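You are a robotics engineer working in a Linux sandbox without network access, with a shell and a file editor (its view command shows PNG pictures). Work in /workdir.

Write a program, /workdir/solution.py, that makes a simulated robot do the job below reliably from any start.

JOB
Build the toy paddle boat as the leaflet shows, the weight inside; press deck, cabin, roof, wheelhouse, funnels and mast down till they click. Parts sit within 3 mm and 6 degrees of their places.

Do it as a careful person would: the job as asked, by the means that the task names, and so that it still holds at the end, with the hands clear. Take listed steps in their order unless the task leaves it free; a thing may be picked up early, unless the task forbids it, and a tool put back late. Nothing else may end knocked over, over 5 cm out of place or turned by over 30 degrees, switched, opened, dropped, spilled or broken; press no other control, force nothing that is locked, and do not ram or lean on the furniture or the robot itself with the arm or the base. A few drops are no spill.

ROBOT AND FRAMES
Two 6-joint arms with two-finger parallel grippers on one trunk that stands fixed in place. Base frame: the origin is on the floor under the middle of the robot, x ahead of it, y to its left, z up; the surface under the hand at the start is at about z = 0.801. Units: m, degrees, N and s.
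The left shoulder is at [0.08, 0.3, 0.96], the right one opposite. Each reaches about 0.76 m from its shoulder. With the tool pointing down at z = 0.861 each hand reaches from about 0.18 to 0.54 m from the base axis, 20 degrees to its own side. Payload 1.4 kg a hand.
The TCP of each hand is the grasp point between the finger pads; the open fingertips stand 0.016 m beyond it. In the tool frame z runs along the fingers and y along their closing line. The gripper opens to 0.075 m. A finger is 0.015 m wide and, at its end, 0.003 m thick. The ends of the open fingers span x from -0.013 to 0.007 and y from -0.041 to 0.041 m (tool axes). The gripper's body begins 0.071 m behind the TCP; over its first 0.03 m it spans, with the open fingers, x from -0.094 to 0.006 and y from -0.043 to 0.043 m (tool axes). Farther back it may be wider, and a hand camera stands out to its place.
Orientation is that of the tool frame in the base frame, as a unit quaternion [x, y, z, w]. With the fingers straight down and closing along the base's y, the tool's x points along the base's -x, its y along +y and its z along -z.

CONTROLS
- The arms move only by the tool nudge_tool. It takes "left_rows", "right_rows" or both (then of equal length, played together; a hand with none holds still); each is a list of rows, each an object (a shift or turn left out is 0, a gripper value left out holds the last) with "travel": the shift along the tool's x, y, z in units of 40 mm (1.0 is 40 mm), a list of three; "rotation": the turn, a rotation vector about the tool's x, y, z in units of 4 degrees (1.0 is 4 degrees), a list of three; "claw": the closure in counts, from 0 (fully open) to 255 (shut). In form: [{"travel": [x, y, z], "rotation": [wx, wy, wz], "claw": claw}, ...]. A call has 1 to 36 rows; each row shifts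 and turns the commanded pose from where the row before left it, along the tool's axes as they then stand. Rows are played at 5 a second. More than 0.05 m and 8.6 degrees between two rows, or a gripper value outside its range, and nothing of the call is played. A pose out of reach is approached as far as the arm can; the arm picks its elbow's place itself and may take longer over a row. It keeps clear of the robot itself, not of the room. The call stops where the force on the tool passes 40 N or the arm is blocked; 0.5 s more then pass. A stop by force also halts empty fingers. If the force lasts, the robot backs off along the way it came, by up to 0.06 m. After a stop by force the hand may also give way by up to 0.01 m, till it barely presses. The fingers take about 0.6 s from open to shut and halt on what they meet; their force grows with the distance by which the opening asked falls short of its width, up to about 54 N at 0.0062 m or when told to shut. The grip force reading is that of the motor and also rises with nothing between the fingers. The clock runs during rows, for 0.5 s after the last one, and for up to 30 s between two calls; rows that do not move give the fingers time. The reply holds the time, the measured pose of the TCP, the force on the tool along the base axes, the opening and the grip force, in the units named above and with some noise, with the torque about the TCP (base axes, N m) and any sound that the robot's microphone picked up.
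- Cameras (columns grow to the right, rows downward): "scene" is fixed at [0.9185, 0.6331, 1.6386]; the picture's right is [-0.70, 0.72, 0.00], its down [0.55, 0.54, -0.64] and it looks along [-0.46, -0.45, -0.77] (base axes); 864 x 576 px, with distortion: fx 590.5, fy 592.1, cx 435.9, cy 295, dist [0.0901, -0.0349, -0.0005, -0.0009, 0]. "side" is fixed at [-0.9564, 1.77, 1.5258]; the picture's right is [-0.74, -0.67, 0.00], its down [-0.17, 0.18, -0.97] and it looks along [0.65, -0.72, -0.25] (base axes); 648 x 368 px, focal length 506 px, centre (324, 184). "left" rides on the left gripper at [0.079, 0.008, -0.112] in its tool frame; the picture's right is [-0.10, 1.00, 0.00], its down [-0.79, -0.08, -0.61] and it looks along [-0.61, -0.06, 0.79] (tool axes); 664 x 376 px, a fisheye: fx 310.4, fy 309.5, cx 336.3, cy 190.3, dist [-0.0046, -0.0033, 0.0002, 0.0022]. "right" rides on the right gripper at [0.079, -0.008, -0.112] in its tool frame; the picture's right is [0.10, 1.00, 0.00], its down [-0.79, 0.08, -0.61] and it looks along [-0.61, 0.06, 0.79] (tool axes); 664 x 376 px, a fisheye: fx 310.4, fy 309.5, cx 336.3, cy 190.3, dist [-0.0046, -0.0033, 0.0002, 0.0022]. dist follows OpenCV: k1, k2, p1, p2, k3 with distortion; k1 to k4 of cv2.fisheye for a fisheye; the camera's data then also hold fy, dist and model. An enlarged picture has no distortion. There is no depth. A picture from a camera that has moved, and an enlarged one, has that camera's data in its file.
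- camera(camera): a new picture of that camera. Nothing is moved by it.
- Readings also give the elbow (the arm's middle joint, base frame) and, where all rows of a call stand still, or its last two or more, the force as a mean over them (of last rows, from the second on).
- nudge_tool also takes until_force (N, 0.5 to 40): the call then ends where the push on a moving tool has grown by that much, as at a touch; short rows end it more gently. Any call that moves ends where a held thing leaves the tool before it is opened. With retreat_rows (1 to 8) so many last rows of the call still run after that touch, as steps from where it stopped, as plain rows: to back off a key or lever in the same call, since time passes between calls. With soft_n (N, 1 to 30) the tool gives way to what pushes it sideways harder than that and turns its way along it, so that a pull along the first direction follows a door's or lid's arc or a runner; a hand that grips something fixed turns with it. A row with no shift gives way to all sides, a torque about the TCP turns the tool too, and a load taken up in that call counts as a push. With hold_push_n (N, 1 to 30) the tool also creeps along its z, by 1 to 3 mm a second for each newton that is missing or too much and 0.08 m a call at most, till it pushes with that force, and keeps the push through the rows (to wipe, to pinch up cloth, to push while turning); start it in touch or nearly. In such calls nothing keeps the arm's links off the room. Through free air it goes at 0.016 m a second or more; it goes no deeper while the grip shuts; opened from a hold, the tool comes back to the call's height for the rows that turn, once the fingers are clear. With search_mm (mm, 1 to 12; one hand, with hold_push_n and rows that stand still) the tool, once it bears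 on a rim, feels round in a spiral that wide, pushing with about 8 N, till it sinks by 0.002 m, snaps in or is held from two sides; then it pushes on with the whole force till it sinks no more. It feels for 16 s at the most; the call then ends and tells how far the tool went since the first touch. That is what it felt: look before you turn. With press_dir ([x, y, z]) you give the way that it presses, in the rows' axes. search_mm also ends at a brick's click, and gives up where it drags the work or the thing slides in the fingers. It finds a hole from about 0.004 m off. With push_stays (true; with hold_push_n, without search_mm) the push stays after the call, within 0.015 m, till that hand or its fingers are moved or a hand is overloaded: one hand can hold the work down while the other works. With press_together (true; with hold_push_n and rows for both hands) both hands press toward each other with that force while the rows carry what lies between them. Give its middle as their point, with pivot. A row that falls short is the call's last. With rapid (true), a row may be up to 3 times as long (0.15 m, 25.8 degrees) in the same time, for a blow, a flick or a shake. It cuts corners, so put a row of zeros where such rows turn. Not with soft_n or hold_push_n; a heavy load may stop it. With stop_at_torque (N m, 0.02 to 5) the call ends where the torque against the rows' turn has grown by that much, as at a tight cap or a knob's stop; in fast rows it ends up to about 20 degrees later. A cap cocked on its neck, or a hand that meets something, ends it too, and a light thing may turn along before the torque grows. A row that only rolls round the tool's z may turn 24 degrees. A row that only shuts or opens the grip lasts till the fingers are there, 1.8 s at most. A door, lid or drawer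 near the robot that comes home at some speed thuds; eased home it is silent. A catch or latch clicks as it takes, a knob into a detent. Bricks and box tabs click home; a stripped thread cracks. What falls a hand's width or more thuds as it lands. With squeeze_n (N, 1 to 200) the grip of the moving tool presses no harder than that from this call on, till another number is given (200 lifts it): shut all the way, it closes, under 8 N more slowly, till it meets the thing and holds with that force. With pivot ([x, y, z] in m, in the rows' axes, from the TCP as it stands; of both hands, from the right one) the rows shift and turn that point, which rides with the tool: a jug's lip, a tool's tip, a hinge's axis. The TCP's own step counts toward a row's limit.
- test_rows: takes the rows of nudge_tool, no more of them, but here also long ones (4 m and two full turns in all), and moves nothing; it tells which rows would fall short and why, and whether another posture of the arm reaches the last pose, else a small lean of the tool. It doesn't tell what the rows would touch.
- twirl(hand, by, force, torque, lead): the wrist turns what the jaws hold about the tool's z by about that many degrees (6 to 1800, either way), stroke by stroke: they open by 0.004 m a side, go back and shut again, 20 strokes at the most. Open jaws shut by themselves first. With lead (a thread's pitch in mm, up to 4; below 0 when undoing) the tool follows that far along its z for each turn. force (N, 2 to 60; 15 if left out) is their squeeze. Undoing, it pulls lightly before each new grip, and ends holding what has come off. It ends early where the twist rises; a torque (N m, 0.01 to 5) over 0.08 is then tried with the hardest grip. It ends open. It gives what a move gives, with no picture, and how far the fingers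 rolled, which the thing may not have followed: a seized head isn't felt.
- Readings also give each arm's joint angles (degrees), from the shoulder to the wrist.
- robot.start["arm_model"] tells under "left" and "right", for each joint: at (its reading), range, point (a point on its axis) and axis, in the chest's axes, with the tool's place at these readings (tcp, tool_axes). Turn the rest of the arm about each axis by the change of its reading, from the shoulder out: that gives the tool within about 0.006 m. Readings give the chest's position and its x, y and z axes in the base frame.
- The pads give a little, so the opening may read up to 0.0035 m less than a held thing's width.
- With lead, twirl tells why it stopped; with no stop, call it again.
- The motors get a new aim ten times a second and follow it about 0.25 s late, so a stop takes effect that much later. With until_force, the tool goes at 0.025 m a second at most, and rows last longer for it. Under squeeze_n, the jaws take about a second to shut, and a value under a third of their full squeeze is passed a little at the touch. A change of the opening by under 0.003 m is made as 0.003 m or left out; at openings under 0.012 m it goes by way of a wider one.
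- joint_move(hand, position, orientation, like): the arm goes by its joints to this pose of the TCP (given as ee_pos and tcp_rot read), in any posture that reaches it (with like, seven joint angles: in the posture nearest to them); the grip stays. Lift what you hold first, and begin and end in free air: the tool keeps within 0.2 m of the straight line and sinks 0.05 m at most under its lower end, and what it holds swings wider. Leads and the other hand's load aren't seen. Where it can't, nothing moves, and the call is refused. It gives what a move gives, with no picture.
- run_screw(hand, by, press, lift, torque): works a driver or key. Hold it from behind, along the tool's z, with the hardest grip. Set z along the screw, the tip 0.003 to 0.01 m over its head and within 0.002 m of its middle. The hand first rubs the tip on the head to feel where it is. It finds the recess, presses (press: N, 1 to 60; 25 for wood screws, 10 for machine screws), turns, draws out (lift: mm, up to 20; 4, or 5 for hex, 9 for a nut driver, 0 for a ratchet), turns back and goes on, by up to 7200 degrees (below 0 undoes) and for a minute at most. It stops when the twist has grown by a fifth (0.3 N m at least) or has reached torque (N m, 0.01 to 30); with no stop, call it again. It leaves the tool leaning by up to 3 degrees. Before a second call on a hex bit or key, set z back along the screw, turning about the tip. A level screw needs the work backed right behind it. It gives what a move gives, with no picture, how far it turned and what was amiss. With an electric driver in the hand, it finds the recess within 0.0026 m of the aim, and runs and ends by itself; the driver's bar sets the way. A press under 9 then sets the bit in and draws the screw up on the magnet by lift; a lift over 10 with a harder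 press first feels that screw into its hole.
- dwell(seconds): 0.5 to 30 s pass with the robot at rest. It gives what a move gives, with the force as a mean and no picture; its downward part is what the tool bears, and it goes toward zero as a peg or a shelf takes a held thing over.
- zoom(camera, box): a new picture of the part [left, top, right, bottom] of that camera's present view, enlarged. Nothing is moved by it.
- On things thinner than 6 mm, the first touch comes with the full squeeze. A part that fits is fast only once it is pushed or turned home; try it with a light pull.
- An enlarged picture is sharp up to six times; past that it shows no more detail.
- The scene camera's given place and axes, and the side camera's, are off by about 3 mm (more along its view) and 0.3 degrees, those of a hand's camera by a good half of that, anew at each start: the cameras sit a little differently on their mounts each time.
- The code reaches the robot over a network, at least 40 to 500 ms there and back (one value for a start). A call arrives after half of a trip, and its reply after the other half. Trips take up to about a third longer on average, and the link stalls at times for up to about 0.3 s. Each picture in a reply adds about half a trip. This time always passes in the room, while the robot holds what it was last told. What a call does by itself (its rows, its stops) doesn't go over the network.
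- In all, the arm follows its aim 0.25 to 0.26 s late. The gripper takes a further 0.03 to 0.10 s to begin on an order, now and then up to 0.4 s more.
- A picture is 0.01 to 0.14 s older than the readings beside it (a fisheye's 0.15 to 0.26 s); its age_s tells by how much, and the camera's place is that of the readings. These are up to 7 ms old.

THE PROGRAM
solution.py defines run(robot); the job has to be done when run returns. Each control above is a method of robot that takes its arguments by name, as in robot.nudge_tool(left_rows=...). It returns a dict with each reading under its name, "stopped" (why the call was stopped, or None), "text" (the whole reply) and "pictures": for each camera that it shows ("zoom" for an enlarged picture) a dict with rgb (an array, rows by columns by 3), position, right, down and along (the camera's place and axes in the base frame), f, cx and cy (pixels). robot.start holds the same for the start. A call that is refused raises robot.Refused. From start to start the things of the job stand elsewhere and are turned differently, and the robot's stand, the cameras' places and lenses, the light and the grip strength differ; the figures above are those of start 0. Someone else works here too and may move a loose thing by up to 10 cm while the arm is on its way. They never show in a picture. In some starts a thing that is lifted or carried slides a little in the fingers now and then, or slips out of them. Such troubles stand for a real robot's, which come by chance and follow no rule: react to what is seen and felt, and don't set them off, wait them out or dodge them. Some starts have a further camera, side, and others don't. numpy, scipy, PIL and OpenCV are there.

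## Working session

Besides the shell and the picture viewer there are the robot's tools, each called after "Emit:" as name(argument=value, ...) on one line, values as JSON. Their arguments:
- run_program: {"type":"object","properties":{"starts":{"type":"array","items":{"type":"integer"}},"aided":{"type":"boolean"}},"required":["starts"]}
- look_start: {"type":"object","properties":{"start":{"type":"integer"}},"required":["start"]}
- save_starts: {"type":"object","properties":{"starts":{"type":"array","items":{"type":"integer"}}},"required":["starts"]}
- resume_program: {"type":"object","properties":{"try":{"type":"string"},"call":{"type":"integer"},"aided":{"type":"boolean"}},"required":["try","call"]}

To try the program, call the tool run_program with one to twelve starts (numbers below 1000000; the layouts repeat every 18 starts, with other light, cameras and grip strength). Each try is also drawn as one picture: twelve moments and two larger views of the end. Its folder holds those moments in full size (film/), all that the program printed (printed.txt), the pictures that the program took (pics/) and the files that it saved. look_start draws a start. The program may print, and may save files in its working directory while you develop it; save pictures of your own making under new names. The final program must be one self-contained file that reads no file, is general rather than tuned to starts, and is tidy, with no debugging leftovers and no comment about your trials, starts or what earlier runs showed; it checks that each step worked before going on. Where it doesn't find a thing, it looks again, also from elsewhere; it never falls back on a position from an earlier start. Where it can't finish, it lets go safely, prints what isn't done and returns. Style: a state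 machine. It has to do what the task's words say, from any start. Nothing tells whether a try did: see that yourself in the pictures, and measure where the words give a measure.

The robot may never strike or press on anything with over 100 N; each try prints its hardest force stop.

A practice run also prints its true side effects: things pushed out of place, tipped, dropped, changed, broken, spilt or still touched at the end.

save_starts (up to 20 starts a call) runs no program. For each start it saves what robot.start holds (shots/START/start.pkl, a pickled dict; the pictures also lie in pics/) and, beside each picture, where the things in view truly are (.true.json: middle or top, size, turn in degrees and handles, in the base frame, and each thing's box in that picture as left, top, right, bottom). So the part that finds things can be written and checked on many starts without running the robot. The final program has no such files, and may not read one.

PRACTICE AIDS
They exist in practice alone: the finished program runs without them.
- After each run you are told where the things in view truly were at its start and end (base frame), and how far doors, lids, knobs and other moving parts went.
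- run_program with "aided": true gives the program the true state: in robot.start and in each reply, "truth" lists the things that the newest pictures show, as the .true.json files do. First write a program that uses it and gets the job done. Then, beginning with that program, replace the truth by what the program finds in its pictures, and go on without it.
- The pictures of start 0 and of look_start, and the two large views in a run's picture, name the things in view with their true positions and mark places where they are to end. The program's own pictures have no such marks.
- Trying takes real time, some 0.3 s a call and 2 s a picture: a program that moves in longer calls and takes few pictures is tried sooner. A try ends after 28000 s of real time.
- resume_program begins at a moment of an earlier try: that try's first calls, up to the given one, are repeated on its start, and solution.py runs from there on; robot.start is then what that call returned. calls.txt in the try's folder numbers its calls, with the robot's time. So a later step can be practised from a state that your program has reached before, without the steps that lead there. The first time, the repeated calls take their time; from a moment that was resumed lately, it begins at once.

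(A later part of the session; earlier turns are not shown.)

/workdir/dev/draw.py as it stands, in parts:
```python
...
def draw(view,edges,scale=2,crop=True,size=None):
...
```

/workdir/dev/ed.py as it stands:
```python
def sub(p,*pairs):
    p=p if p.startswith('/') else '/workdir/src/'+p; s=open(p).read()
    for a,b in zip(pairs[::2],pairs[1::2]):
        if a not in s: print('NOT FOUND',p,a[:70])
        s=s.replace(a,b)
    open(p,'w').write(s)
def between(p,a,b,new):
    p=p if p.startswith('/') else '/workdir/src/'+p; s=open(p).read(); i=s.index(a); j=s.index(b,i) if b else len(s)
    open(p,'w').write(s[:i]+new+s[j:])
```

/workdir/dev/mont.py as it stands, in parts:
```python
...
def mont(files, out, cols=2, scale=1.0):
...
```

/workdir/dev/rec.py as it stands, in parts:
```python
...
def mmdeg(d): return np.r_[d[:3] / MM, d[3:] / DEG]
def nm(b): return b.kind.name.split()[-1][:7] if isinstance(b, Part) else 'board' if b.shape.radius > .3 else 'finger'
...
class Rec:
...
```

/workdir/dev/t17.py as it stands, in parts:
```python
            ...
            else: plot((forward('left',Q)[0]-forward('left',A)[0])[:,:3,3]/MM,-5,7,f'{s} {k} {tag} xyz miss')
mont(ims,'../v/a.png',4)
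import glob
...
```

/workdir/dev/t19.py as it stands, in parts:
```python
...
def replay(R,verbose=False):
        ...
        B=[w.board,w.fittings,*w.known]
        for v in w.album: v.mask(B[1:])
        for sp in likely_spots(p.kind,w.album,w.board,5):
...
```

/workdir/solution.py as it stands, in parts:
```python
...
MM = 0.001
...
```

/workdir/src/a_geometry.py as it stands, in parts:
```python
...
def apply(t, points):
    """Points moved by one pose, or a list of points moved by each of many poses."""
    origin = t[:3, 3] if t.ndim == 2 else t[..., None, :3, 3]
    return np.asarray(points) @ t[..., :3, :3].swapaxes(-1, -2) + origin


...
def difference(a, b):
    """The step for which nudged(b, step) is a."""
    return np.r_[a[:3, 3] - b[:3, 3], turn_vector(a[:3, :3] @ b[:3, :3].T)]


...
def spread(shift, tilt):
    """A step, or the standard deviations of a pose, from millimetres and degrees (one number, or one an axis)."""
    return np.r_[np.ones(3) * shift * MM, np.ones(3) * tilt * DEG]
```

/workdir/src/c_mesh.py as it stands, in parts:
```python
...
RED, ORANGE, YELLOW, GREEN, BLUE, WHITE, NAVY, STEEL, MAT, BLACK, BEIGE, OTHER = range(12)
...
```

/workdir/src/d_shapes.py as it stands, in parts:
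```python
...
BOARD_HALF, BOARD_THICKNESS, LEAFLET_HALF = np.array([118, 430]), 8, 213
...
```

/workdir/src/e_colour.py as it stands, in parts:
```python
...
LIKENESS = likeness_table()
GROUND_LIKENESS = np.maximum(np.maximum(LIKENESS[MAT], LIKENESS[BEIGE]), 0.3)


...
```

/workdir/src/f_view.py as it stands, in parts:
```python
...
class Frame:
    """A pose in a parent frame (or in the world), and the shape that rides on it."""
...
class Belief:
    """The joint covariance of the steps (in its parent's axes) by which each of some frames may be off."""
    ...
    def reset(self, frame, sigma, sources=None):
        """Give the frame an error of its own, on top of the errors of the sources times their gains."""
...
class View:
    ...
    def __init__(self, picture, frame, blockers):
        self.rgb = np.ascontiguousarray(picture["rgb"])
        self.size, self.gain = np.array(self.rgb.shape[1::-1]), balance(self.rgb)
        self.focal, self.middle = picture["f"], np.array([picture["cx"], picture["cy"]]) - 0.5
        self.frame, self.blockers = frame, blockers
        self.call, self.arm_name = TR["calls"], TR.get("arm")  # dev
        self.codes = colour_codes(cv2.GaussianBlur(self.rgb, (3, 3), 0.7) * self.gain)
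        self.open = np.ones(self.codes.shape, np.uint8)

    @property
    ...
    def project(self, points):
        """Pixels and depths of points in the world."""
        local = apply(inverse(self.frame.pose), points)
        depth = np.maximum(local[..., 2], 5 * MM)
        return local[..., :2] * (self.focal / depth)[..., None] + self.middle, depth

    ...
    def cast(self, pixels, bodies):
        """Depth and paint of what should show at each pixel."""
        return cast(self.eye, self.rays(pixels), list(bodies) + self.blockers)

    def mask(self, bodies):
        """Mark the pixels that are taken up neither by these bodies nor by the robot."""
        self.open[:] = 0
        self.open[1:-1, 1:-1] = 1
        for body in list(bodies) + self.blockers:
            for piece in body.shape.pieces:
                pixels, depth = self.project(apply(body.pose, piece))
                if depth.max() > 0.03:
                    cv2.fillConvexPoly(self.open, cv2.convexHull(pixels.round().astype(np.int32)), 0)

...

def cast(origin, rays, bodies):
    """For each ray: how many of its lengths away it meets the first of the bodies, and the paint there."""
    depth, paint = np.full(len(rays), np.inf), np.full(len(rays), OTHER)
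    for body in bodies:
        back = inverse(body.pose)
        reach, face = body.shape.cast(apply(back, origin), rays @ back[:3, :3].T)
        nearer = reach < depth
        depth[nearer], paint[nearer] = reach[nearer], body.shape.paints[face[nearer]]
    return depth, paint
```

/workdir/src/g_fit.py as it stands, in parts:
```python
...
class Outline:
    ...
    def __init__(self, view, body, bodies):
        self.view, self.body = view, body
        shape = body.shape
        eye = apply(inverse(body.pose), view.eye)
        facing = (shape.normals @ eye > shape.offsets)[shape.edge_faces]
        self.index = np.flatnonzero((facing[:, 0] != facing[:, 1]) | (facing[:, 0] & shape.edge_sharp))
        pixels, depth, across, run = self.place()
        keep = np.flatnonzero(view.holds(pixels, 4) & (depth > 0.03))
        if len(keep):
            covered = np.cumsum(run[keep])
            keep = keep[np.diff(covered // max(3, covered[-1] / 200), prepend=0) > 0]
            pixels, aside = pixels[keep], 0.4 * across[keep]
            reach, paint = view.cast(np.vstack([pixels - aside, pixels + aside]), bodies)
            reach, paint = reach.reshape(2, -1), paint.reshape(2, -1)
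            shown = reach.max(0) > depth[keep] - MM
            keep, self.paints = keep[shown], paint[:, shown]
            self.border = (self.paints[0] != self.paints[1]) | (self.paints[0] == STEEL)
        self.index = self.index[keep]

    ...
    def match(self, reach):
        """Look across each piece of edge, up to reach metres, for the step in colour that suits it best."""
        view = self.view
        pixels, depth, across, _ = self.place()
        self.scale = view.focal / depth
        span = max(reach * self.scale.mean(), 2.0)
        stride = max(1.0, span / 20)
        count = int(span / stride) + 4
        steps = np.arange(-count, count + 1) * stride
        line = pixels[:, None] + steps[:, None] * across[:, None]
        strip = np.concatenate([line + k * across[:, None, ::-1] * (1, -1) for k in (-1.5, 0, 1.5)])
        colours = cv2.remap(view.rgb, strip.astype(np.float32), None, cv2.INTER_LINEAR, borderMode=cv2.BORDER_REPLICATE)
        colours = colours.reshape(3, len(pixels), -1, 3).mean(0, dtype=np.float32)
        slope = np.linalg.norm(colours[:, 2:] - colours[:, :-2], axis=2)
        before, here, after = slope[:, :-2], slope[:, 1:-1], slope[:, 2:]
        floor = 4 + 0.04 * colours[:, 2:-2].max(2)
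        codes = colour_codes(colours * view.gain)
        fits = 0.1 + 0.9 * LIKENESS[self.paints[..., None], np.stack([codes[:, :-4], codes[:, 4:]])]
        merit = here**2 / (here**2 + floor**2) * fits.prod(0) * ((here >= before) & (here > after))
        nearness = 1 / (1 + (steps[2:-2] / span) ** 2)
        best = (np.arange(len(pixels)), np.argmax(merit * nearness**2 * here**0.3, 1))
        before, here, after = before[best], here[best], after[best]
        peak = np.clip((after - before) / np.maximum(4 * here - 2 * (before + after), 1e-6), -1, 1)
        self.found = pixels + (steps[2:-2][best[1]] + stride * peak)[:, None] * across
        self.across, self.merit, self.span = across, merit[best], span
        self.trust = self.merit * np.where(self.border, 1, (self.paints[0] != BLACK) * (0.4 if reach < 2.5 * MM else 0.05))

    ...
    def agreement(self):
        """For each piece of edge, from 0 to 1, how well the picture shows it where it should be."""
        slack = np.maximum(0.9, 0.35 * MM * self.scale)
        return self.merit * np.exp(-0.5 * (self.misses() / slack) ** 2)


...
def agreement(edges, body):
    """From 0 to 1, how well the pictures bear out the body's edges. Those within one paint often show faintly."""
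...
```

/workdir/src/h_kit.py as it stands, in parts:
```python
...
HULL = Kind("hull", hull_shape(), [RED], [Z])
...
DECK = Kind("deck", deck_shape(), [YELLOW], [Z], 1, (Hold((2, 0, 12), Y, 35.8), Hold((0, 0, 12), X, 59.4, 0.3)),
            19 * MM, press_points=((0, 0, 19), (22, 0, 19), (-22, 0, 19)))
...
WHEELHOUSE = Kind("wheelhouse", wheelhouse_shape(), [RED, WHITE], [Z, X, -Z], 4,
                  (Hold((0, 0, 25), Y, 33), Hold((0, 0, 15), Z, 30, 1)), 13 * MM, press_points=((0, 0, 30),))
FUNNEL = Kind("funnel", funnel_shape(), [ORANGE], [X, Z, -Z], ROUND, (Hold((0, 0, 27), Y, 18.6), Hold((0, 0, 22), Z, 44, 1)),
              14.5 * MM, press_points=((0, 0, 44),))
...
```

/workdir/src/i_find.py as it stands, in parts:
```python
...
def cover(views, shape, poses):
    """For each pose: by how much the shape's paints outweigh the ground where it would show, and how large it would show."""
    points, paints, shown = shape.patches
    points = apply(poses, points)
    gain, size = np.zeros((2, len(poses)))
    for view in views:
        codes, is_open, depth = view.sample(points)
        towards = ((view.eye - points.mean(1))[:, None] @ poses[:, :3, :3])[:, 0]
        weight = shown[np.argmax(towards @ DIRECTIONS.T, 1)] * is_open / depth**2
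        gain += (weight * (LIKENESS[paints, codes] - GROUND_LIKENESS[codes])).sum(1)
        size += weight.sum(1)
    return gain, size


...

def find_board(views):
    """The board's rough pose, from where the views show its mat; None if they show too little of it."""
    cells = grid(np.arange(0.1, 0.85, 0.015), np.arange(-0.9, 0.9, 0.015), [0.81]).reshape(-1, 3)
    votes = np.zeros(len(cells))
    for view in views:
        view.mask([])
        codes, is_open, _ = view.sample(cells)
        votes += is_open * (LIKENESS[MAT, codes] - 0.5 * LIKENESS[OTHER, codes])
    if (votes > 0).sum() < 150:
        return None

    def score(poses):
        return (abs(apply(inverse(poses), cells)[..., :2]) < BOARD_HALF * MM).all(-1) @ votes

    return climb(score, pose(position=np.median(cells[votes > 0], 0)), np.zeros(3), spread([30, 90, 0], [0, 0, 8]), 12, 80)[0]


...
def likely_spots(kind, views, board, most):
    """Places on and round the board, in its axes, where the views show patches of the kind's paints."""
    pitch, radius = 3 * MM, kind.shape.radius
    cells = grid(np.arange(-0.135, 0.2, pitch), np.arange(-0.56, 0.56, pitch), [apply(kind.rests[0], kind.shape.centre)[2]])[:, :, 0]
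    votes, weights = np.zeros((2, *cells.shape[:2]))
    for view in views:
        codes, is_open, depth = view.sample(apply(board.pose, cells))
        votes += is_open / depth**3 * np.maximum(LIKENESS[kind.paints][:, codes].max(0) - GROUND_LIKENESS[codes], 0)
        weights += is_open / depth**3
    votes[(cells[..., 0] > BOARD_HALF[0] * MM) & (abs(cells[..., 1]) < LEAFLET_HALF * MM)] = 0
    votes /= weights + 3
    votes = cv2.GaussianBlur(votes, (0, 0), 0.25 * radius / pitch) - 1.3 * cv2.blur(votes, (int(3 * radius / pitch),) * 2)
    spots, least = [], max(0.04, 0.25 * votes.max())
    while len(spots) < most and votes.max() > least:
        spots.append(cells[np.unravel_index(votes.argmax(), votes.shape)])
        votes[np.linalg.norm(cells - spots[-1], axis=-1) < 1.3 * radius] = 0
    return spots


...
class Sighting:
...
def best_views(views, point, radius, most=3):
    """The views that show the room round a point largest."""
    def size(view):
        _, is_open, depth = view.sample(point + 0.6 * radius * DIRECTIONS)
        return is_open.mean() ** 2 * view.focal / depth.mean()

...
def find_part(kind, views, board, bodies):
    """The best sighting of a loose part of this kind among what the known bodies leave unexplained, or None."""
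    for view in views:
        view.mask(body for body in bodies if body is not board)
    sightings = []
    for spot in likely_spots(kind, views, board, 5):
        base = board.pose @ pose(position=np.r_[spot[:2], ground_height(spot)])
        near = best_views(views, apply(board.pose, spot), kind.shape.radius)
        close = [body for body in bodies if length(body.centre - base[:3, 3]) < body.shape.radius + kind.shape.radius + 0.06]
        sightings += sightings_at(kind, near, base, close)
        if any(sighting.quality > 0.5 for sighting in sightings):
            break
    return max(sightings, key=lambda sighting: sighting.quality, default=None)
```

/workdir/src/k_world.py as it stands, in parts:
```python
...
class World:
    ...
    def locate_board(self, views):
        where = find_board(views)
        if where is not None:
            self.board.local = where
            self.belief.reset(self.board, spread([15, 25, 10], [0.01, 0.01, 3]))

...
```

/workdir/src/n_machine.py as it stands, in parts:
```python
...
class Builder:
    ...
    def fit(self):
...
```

```bash
cd /workdir/dev && cat > t20.py <<'EOF'
from t19 import *
ims=[]
for s in (12,4):
  R=Rec(10,s); w,Q=replay(R)
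  for p in w.known:
    if p.kind in (DECK,HULL,FUNNEL,WHEELHOUSE):
      for v in w.album: v.mask([])
      for v in best_views(w.album,p.centre,p.shape.radius,2):
        b=Belief(); f=Frame(p.pose,shape=p.shape); b.reset(f,spread(6,3)); E=fit(b,[v],[f],[f,w.board]); print(s,nm(p),w.album.index(v),'%.2f'%agreement(E,f),mmdeg(difference(f.pose,p.pose)))
        ims.append(draw(v,E,3,size=(300,220)))
mont(ims,'../v/a.png',5)
EOF
timeout 100 python t20.py
```

```text
12 hull 4 0.65 [-1.05 -2.22  2.17 -0.53  0.32  0.  ]
12 hull 2 0.50 [ 0.2   1.27  1.82 -0.22  0.03  0.07]
12 deck 3 0.41 [-0.96  0.64  1.54 -0.38 -0.68 -0.77]
12 deck 0 0.47 [-0.2   0.14  2.13 -1.09  0.41 -1.39]
12 funnel 5 0.50 [-0.54  0.03  1.84  0.2   0.   -0.08]
12 funnel 2 0.45 [-0.36 -2.11  0.09  0.31 -0.    0.47]
12 funnel 5 0.32 [ 0.18 -0.1   1.41 -0.21 -0.5   0.1 ]
12 funnel 1 0.39 [ 0.42 -0.51 -2.25 -2.22 -4.47  0.  ]
4 hull 2 0.65 [-0.03  0.99  1.37 -0.16  0.18  0.12]
4 hull 1 0.52 [-0.08 -0.58  1.36  0.07 -0.61  0.17]
4 deck 3 0.74 [-0.42  0.06  0.36 -0.18 -0.37 -0.53]
4 deck 2 0.70 [-0.3   0.27  0.09 -0.11 -0.27 -0.33]
4 wheelho 2 0.58 [-0.07 -0.24 -0.28  0.15  0.15 -0.26]
4 wheelho 1 0.33 [-0.31 -0.55  0.59  0.56 -0.14  0.56]
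4 funnel 5 0.33 [-0.39  0.5   0.75 -0.31  0.32  0.06]
4 funnel 1 0.33 [ 0.39 -1.19 -0.86  0.22 -0.73 -0.26]
4 funnel 5 0.29 [-0.15  0.2   0.71  0.14  0.4  -0.09]
4 funnel 1 0.36 [-0.64  0.5   1.3   0.23 -0.35  0.1 ]
```

View /workdir/v/a.png

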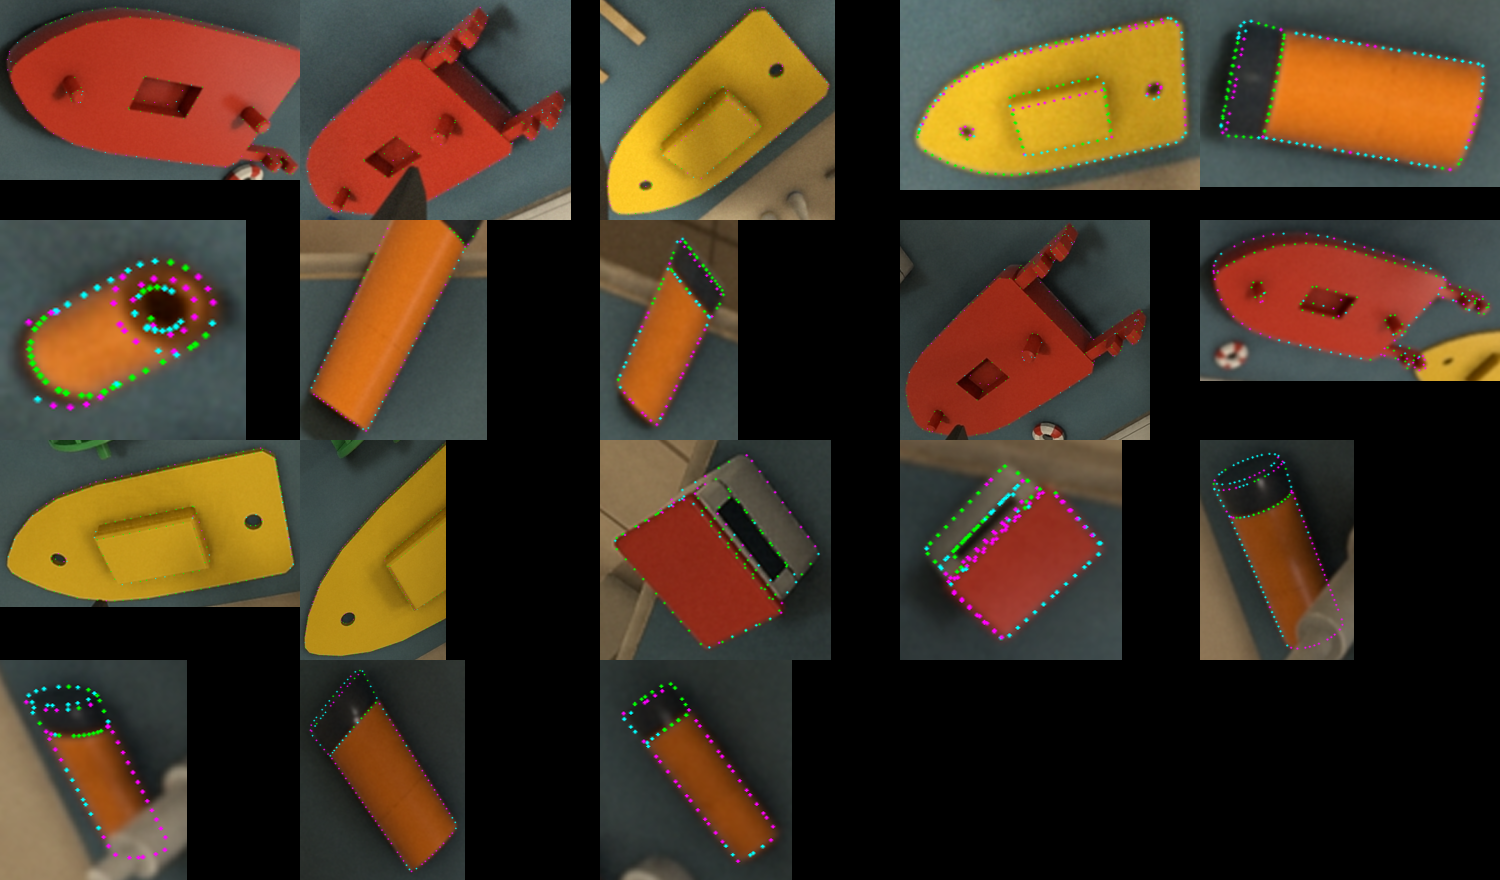

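```bash
cd /workdir/dev && python - <<'EOF'
from ed import *
sub('g_fit.py',"""            keep, self.paints = keep[shown], paint[:, shown]
""","""            keep, self.paints, self.behind = keep[shown], paint[:, shown], (reach > reach[::-1])[:, shown]
""",
"count = int(span / stride) + 4","count = int(span / stride) + 5",
"slope = np.linalg.norm(colours[:, 2:] - colours[:, :-2], axis=2)","slope, steps = np.linalg.norm(colours[:, 3:-1] - colours[:, 1:-3], axis=2), steps[3:-3]",
"colours[:, 2:-2].max(2)","colours[:, 3:-3].max(2)",
"""        fits = 0.1 + 0.9 * LIKENESS[self.paints[..., None], np.stack([codes[:, :-4], codes[:, 4:]])]
""","""        codes = np.array([[codes[:, :-6], codes[:, 6:]], [codes[:, 1:-5], codes[:, 5:-1]]])
        like, swapped = (LIKENESS[paints[..., None], codes] for paints in (self.paints, self.paints[::-1]))
        fits = 0.1 + 0.9 * np.maximum(like, 0.7 * (self.behind & self.border)[..., None] * (1 - swapped)).max(0)
""","steps[2:-2]","steps")
sub('e_colour.py',"GROUND_LIKENESS = np.maximum(np.maximum(LIKENESS[MAT], LIKENESS[BEIGE]), 0.3)\n","GROUND_LIKENESS = np.maximum([LIKENESS[[MAT, BEIGE]].max(0), LIKENESS[MAT]], 0.3)\n")
between('f_view.py',"    def mask(self, bodies):","def cast(origin",'''    def silhouette(self, bodies):
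        filled = np.zeros(self.codes.shape, np.uint8)
        for body in bodies:
            for piece in body.shape.pieces:
                pixels, depth = self.project(apply(body.pose, piece))
                if depth.max() > 0.03:
                    cv2.fillConvexPoly(filled, cv2.convexHull(pixels.round().astype(np.int32)), 1)
        return filled

    def mask(self, board, bodies):
        """Note which pixels are taken up neither by these bodies nor by the robot, and how much each looks like bare ground."""
        self.open = np.pad(1 - cv2.dilate(self.silhouette([*bodies, *self.blockers]), None)[1:-1, 1:-1], 1)
        self.ground = GROUND_LIKENESS[cv2.erode(self.silhouette([board]), None, iterations=4), self.codes]

    def sample(self, points):
        """Colour code, likeness to bare ground, openness (0 or 1) and depth where points in the world show."""
        pixels, depth = self.project(points)
        pixels = np.clip(pixels + 0.5, 0, self.size - 1).astype(np.int32)
        index = pixels[..., 1] * self.size[0] + pixels[..., 0]
        return self.codes.take(index), self.ground.take(index), self.open.take(index), depth


''')
sub('f_view.py',"        self.open = np.ones(self.codes.shape, np.uint8)\n","        self.open = self.ground = None\n")
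sub('i_find.py',"        codes, is_open, depth = view.sample(points)","        codes, ground, is_open, depth = view.sample(points)",
"LIKENESS[paints, codes] - GROUND_LIKENESS[codes]","LIKENESS[paints, codes] - ground",
"def find_board(views):","def find_board(views, board):","view.mask([])","view.mask(board, [])","codes, is_open, _ = view.sample(cells)","codes, _, is_open, _ = view.sample(cells)",
"_, is_open, depth = view.sample(point +","_, _, is_open, depth = view.sample(point +",
"view.mask(body for body in bodies if body is not board)","view.mask(board, [body for body in bodies if body is not board])","likely_spots(kind, views, board, 5)","likely_spots(kind, views, board, 6)")
between('i_find.py',"    votes, weights = np.zeros((2, *cells","    while len(spots) < most",'''    shares, weights = np.zeros((len(kind.paints), *cells.shape[:2])), 3.0
    for view in views:
        codes, ground, is_open, depth = view.sample(apply(board.pose, cells))
        shares += is_open / depth**3 * np.maximum(LIKENESS[kind.paints][:, codes] - ground, 0)
        weights += is_open / depth**3
    behind = cells[..., 0] - BOARD_HALF[0] * MM
    shares *= ((behind < 0) | (abs(cells[..., 1]) > LEAFLET_HALF * MM)) / weights * np.clip(1 - behind / 0.09, 0, 1)
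    patches = [cv2.GaussianBlur(share, (0, 0), 0.3 * radius / pitch) - 1.2 * cv2.blur(share, (int(3.5 * radius / pitch),) * 2)
               for share in shares]
    votes = np.sqrt(np.maximum(patches, 0)).sum(0) ** 2
    spots, least = [], max(0.03, 0.2 * votes.max())
''')
sub('k_world.py',"find_board(views)","find_board(views, self.board)")
sub('/workdir/dev/t19.py',"v.mask(B[1:])","v.mask(w.board,B[1:])")
EOF
timeout 200 python t19.py ../runs/010_start*
```

```text
board 0.69 hull 0.73 deck 0.61 cabin 0.57 roof 0.76
board 0.76 hull 0.75 deck 0.56 wheel 0.81
board 0.72 hull 0.88 cabin 0.83
board 0.67 cabin 0.65 roof 0.54
_start12 [401.73 -42.03 815.19] hull 0.74 weight 0.55 deck 0.75 ring 0.56 wheel 0.79 cabin 0.61 roof 0.79 wheelho 0.61 funnel 0.68 funnel 0.65 mast 0.82 flag 0.60 5s
board 0.79 hull 0.87 deck 0.90 wheel 0.66
board 0.82 deck 0.82 wheel 0.84
board 0.73 hull 0.90 deck 0.84
board 0.75 roof 0.74
0_start3 [416.96 -20.73 811.45] hull 0.86 weight 0.51 deck 0.77 ring 0.67 wheel 0.86 cabin 0.32 roof 0.73 wheelho 0.67 funnel 0.66 funnel 0.67 mast 0.92 flag 0.95 13s
board 0.66 hull 0.75 deck 0.73 wheel 0.79 cabin 0.85 roof 0.73
board 0.74 hull 0.80 deck 0.82 wheel 0.85
board 0.76 hull 0.76 deck 0.59 cabin 0.76
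board 0.75 cabin 0.64 roof 0.74
0_start4 [422.75 -95.22 815.34] hull 0.82 weight 0.59 deck 0.78 ring 0.61 wheel 0.70 cabin 0.68 roof 0.65 wheelho 0.57 funnel 0.62 funnel 0.45 mast 0.32 flag 0.86 7s
```

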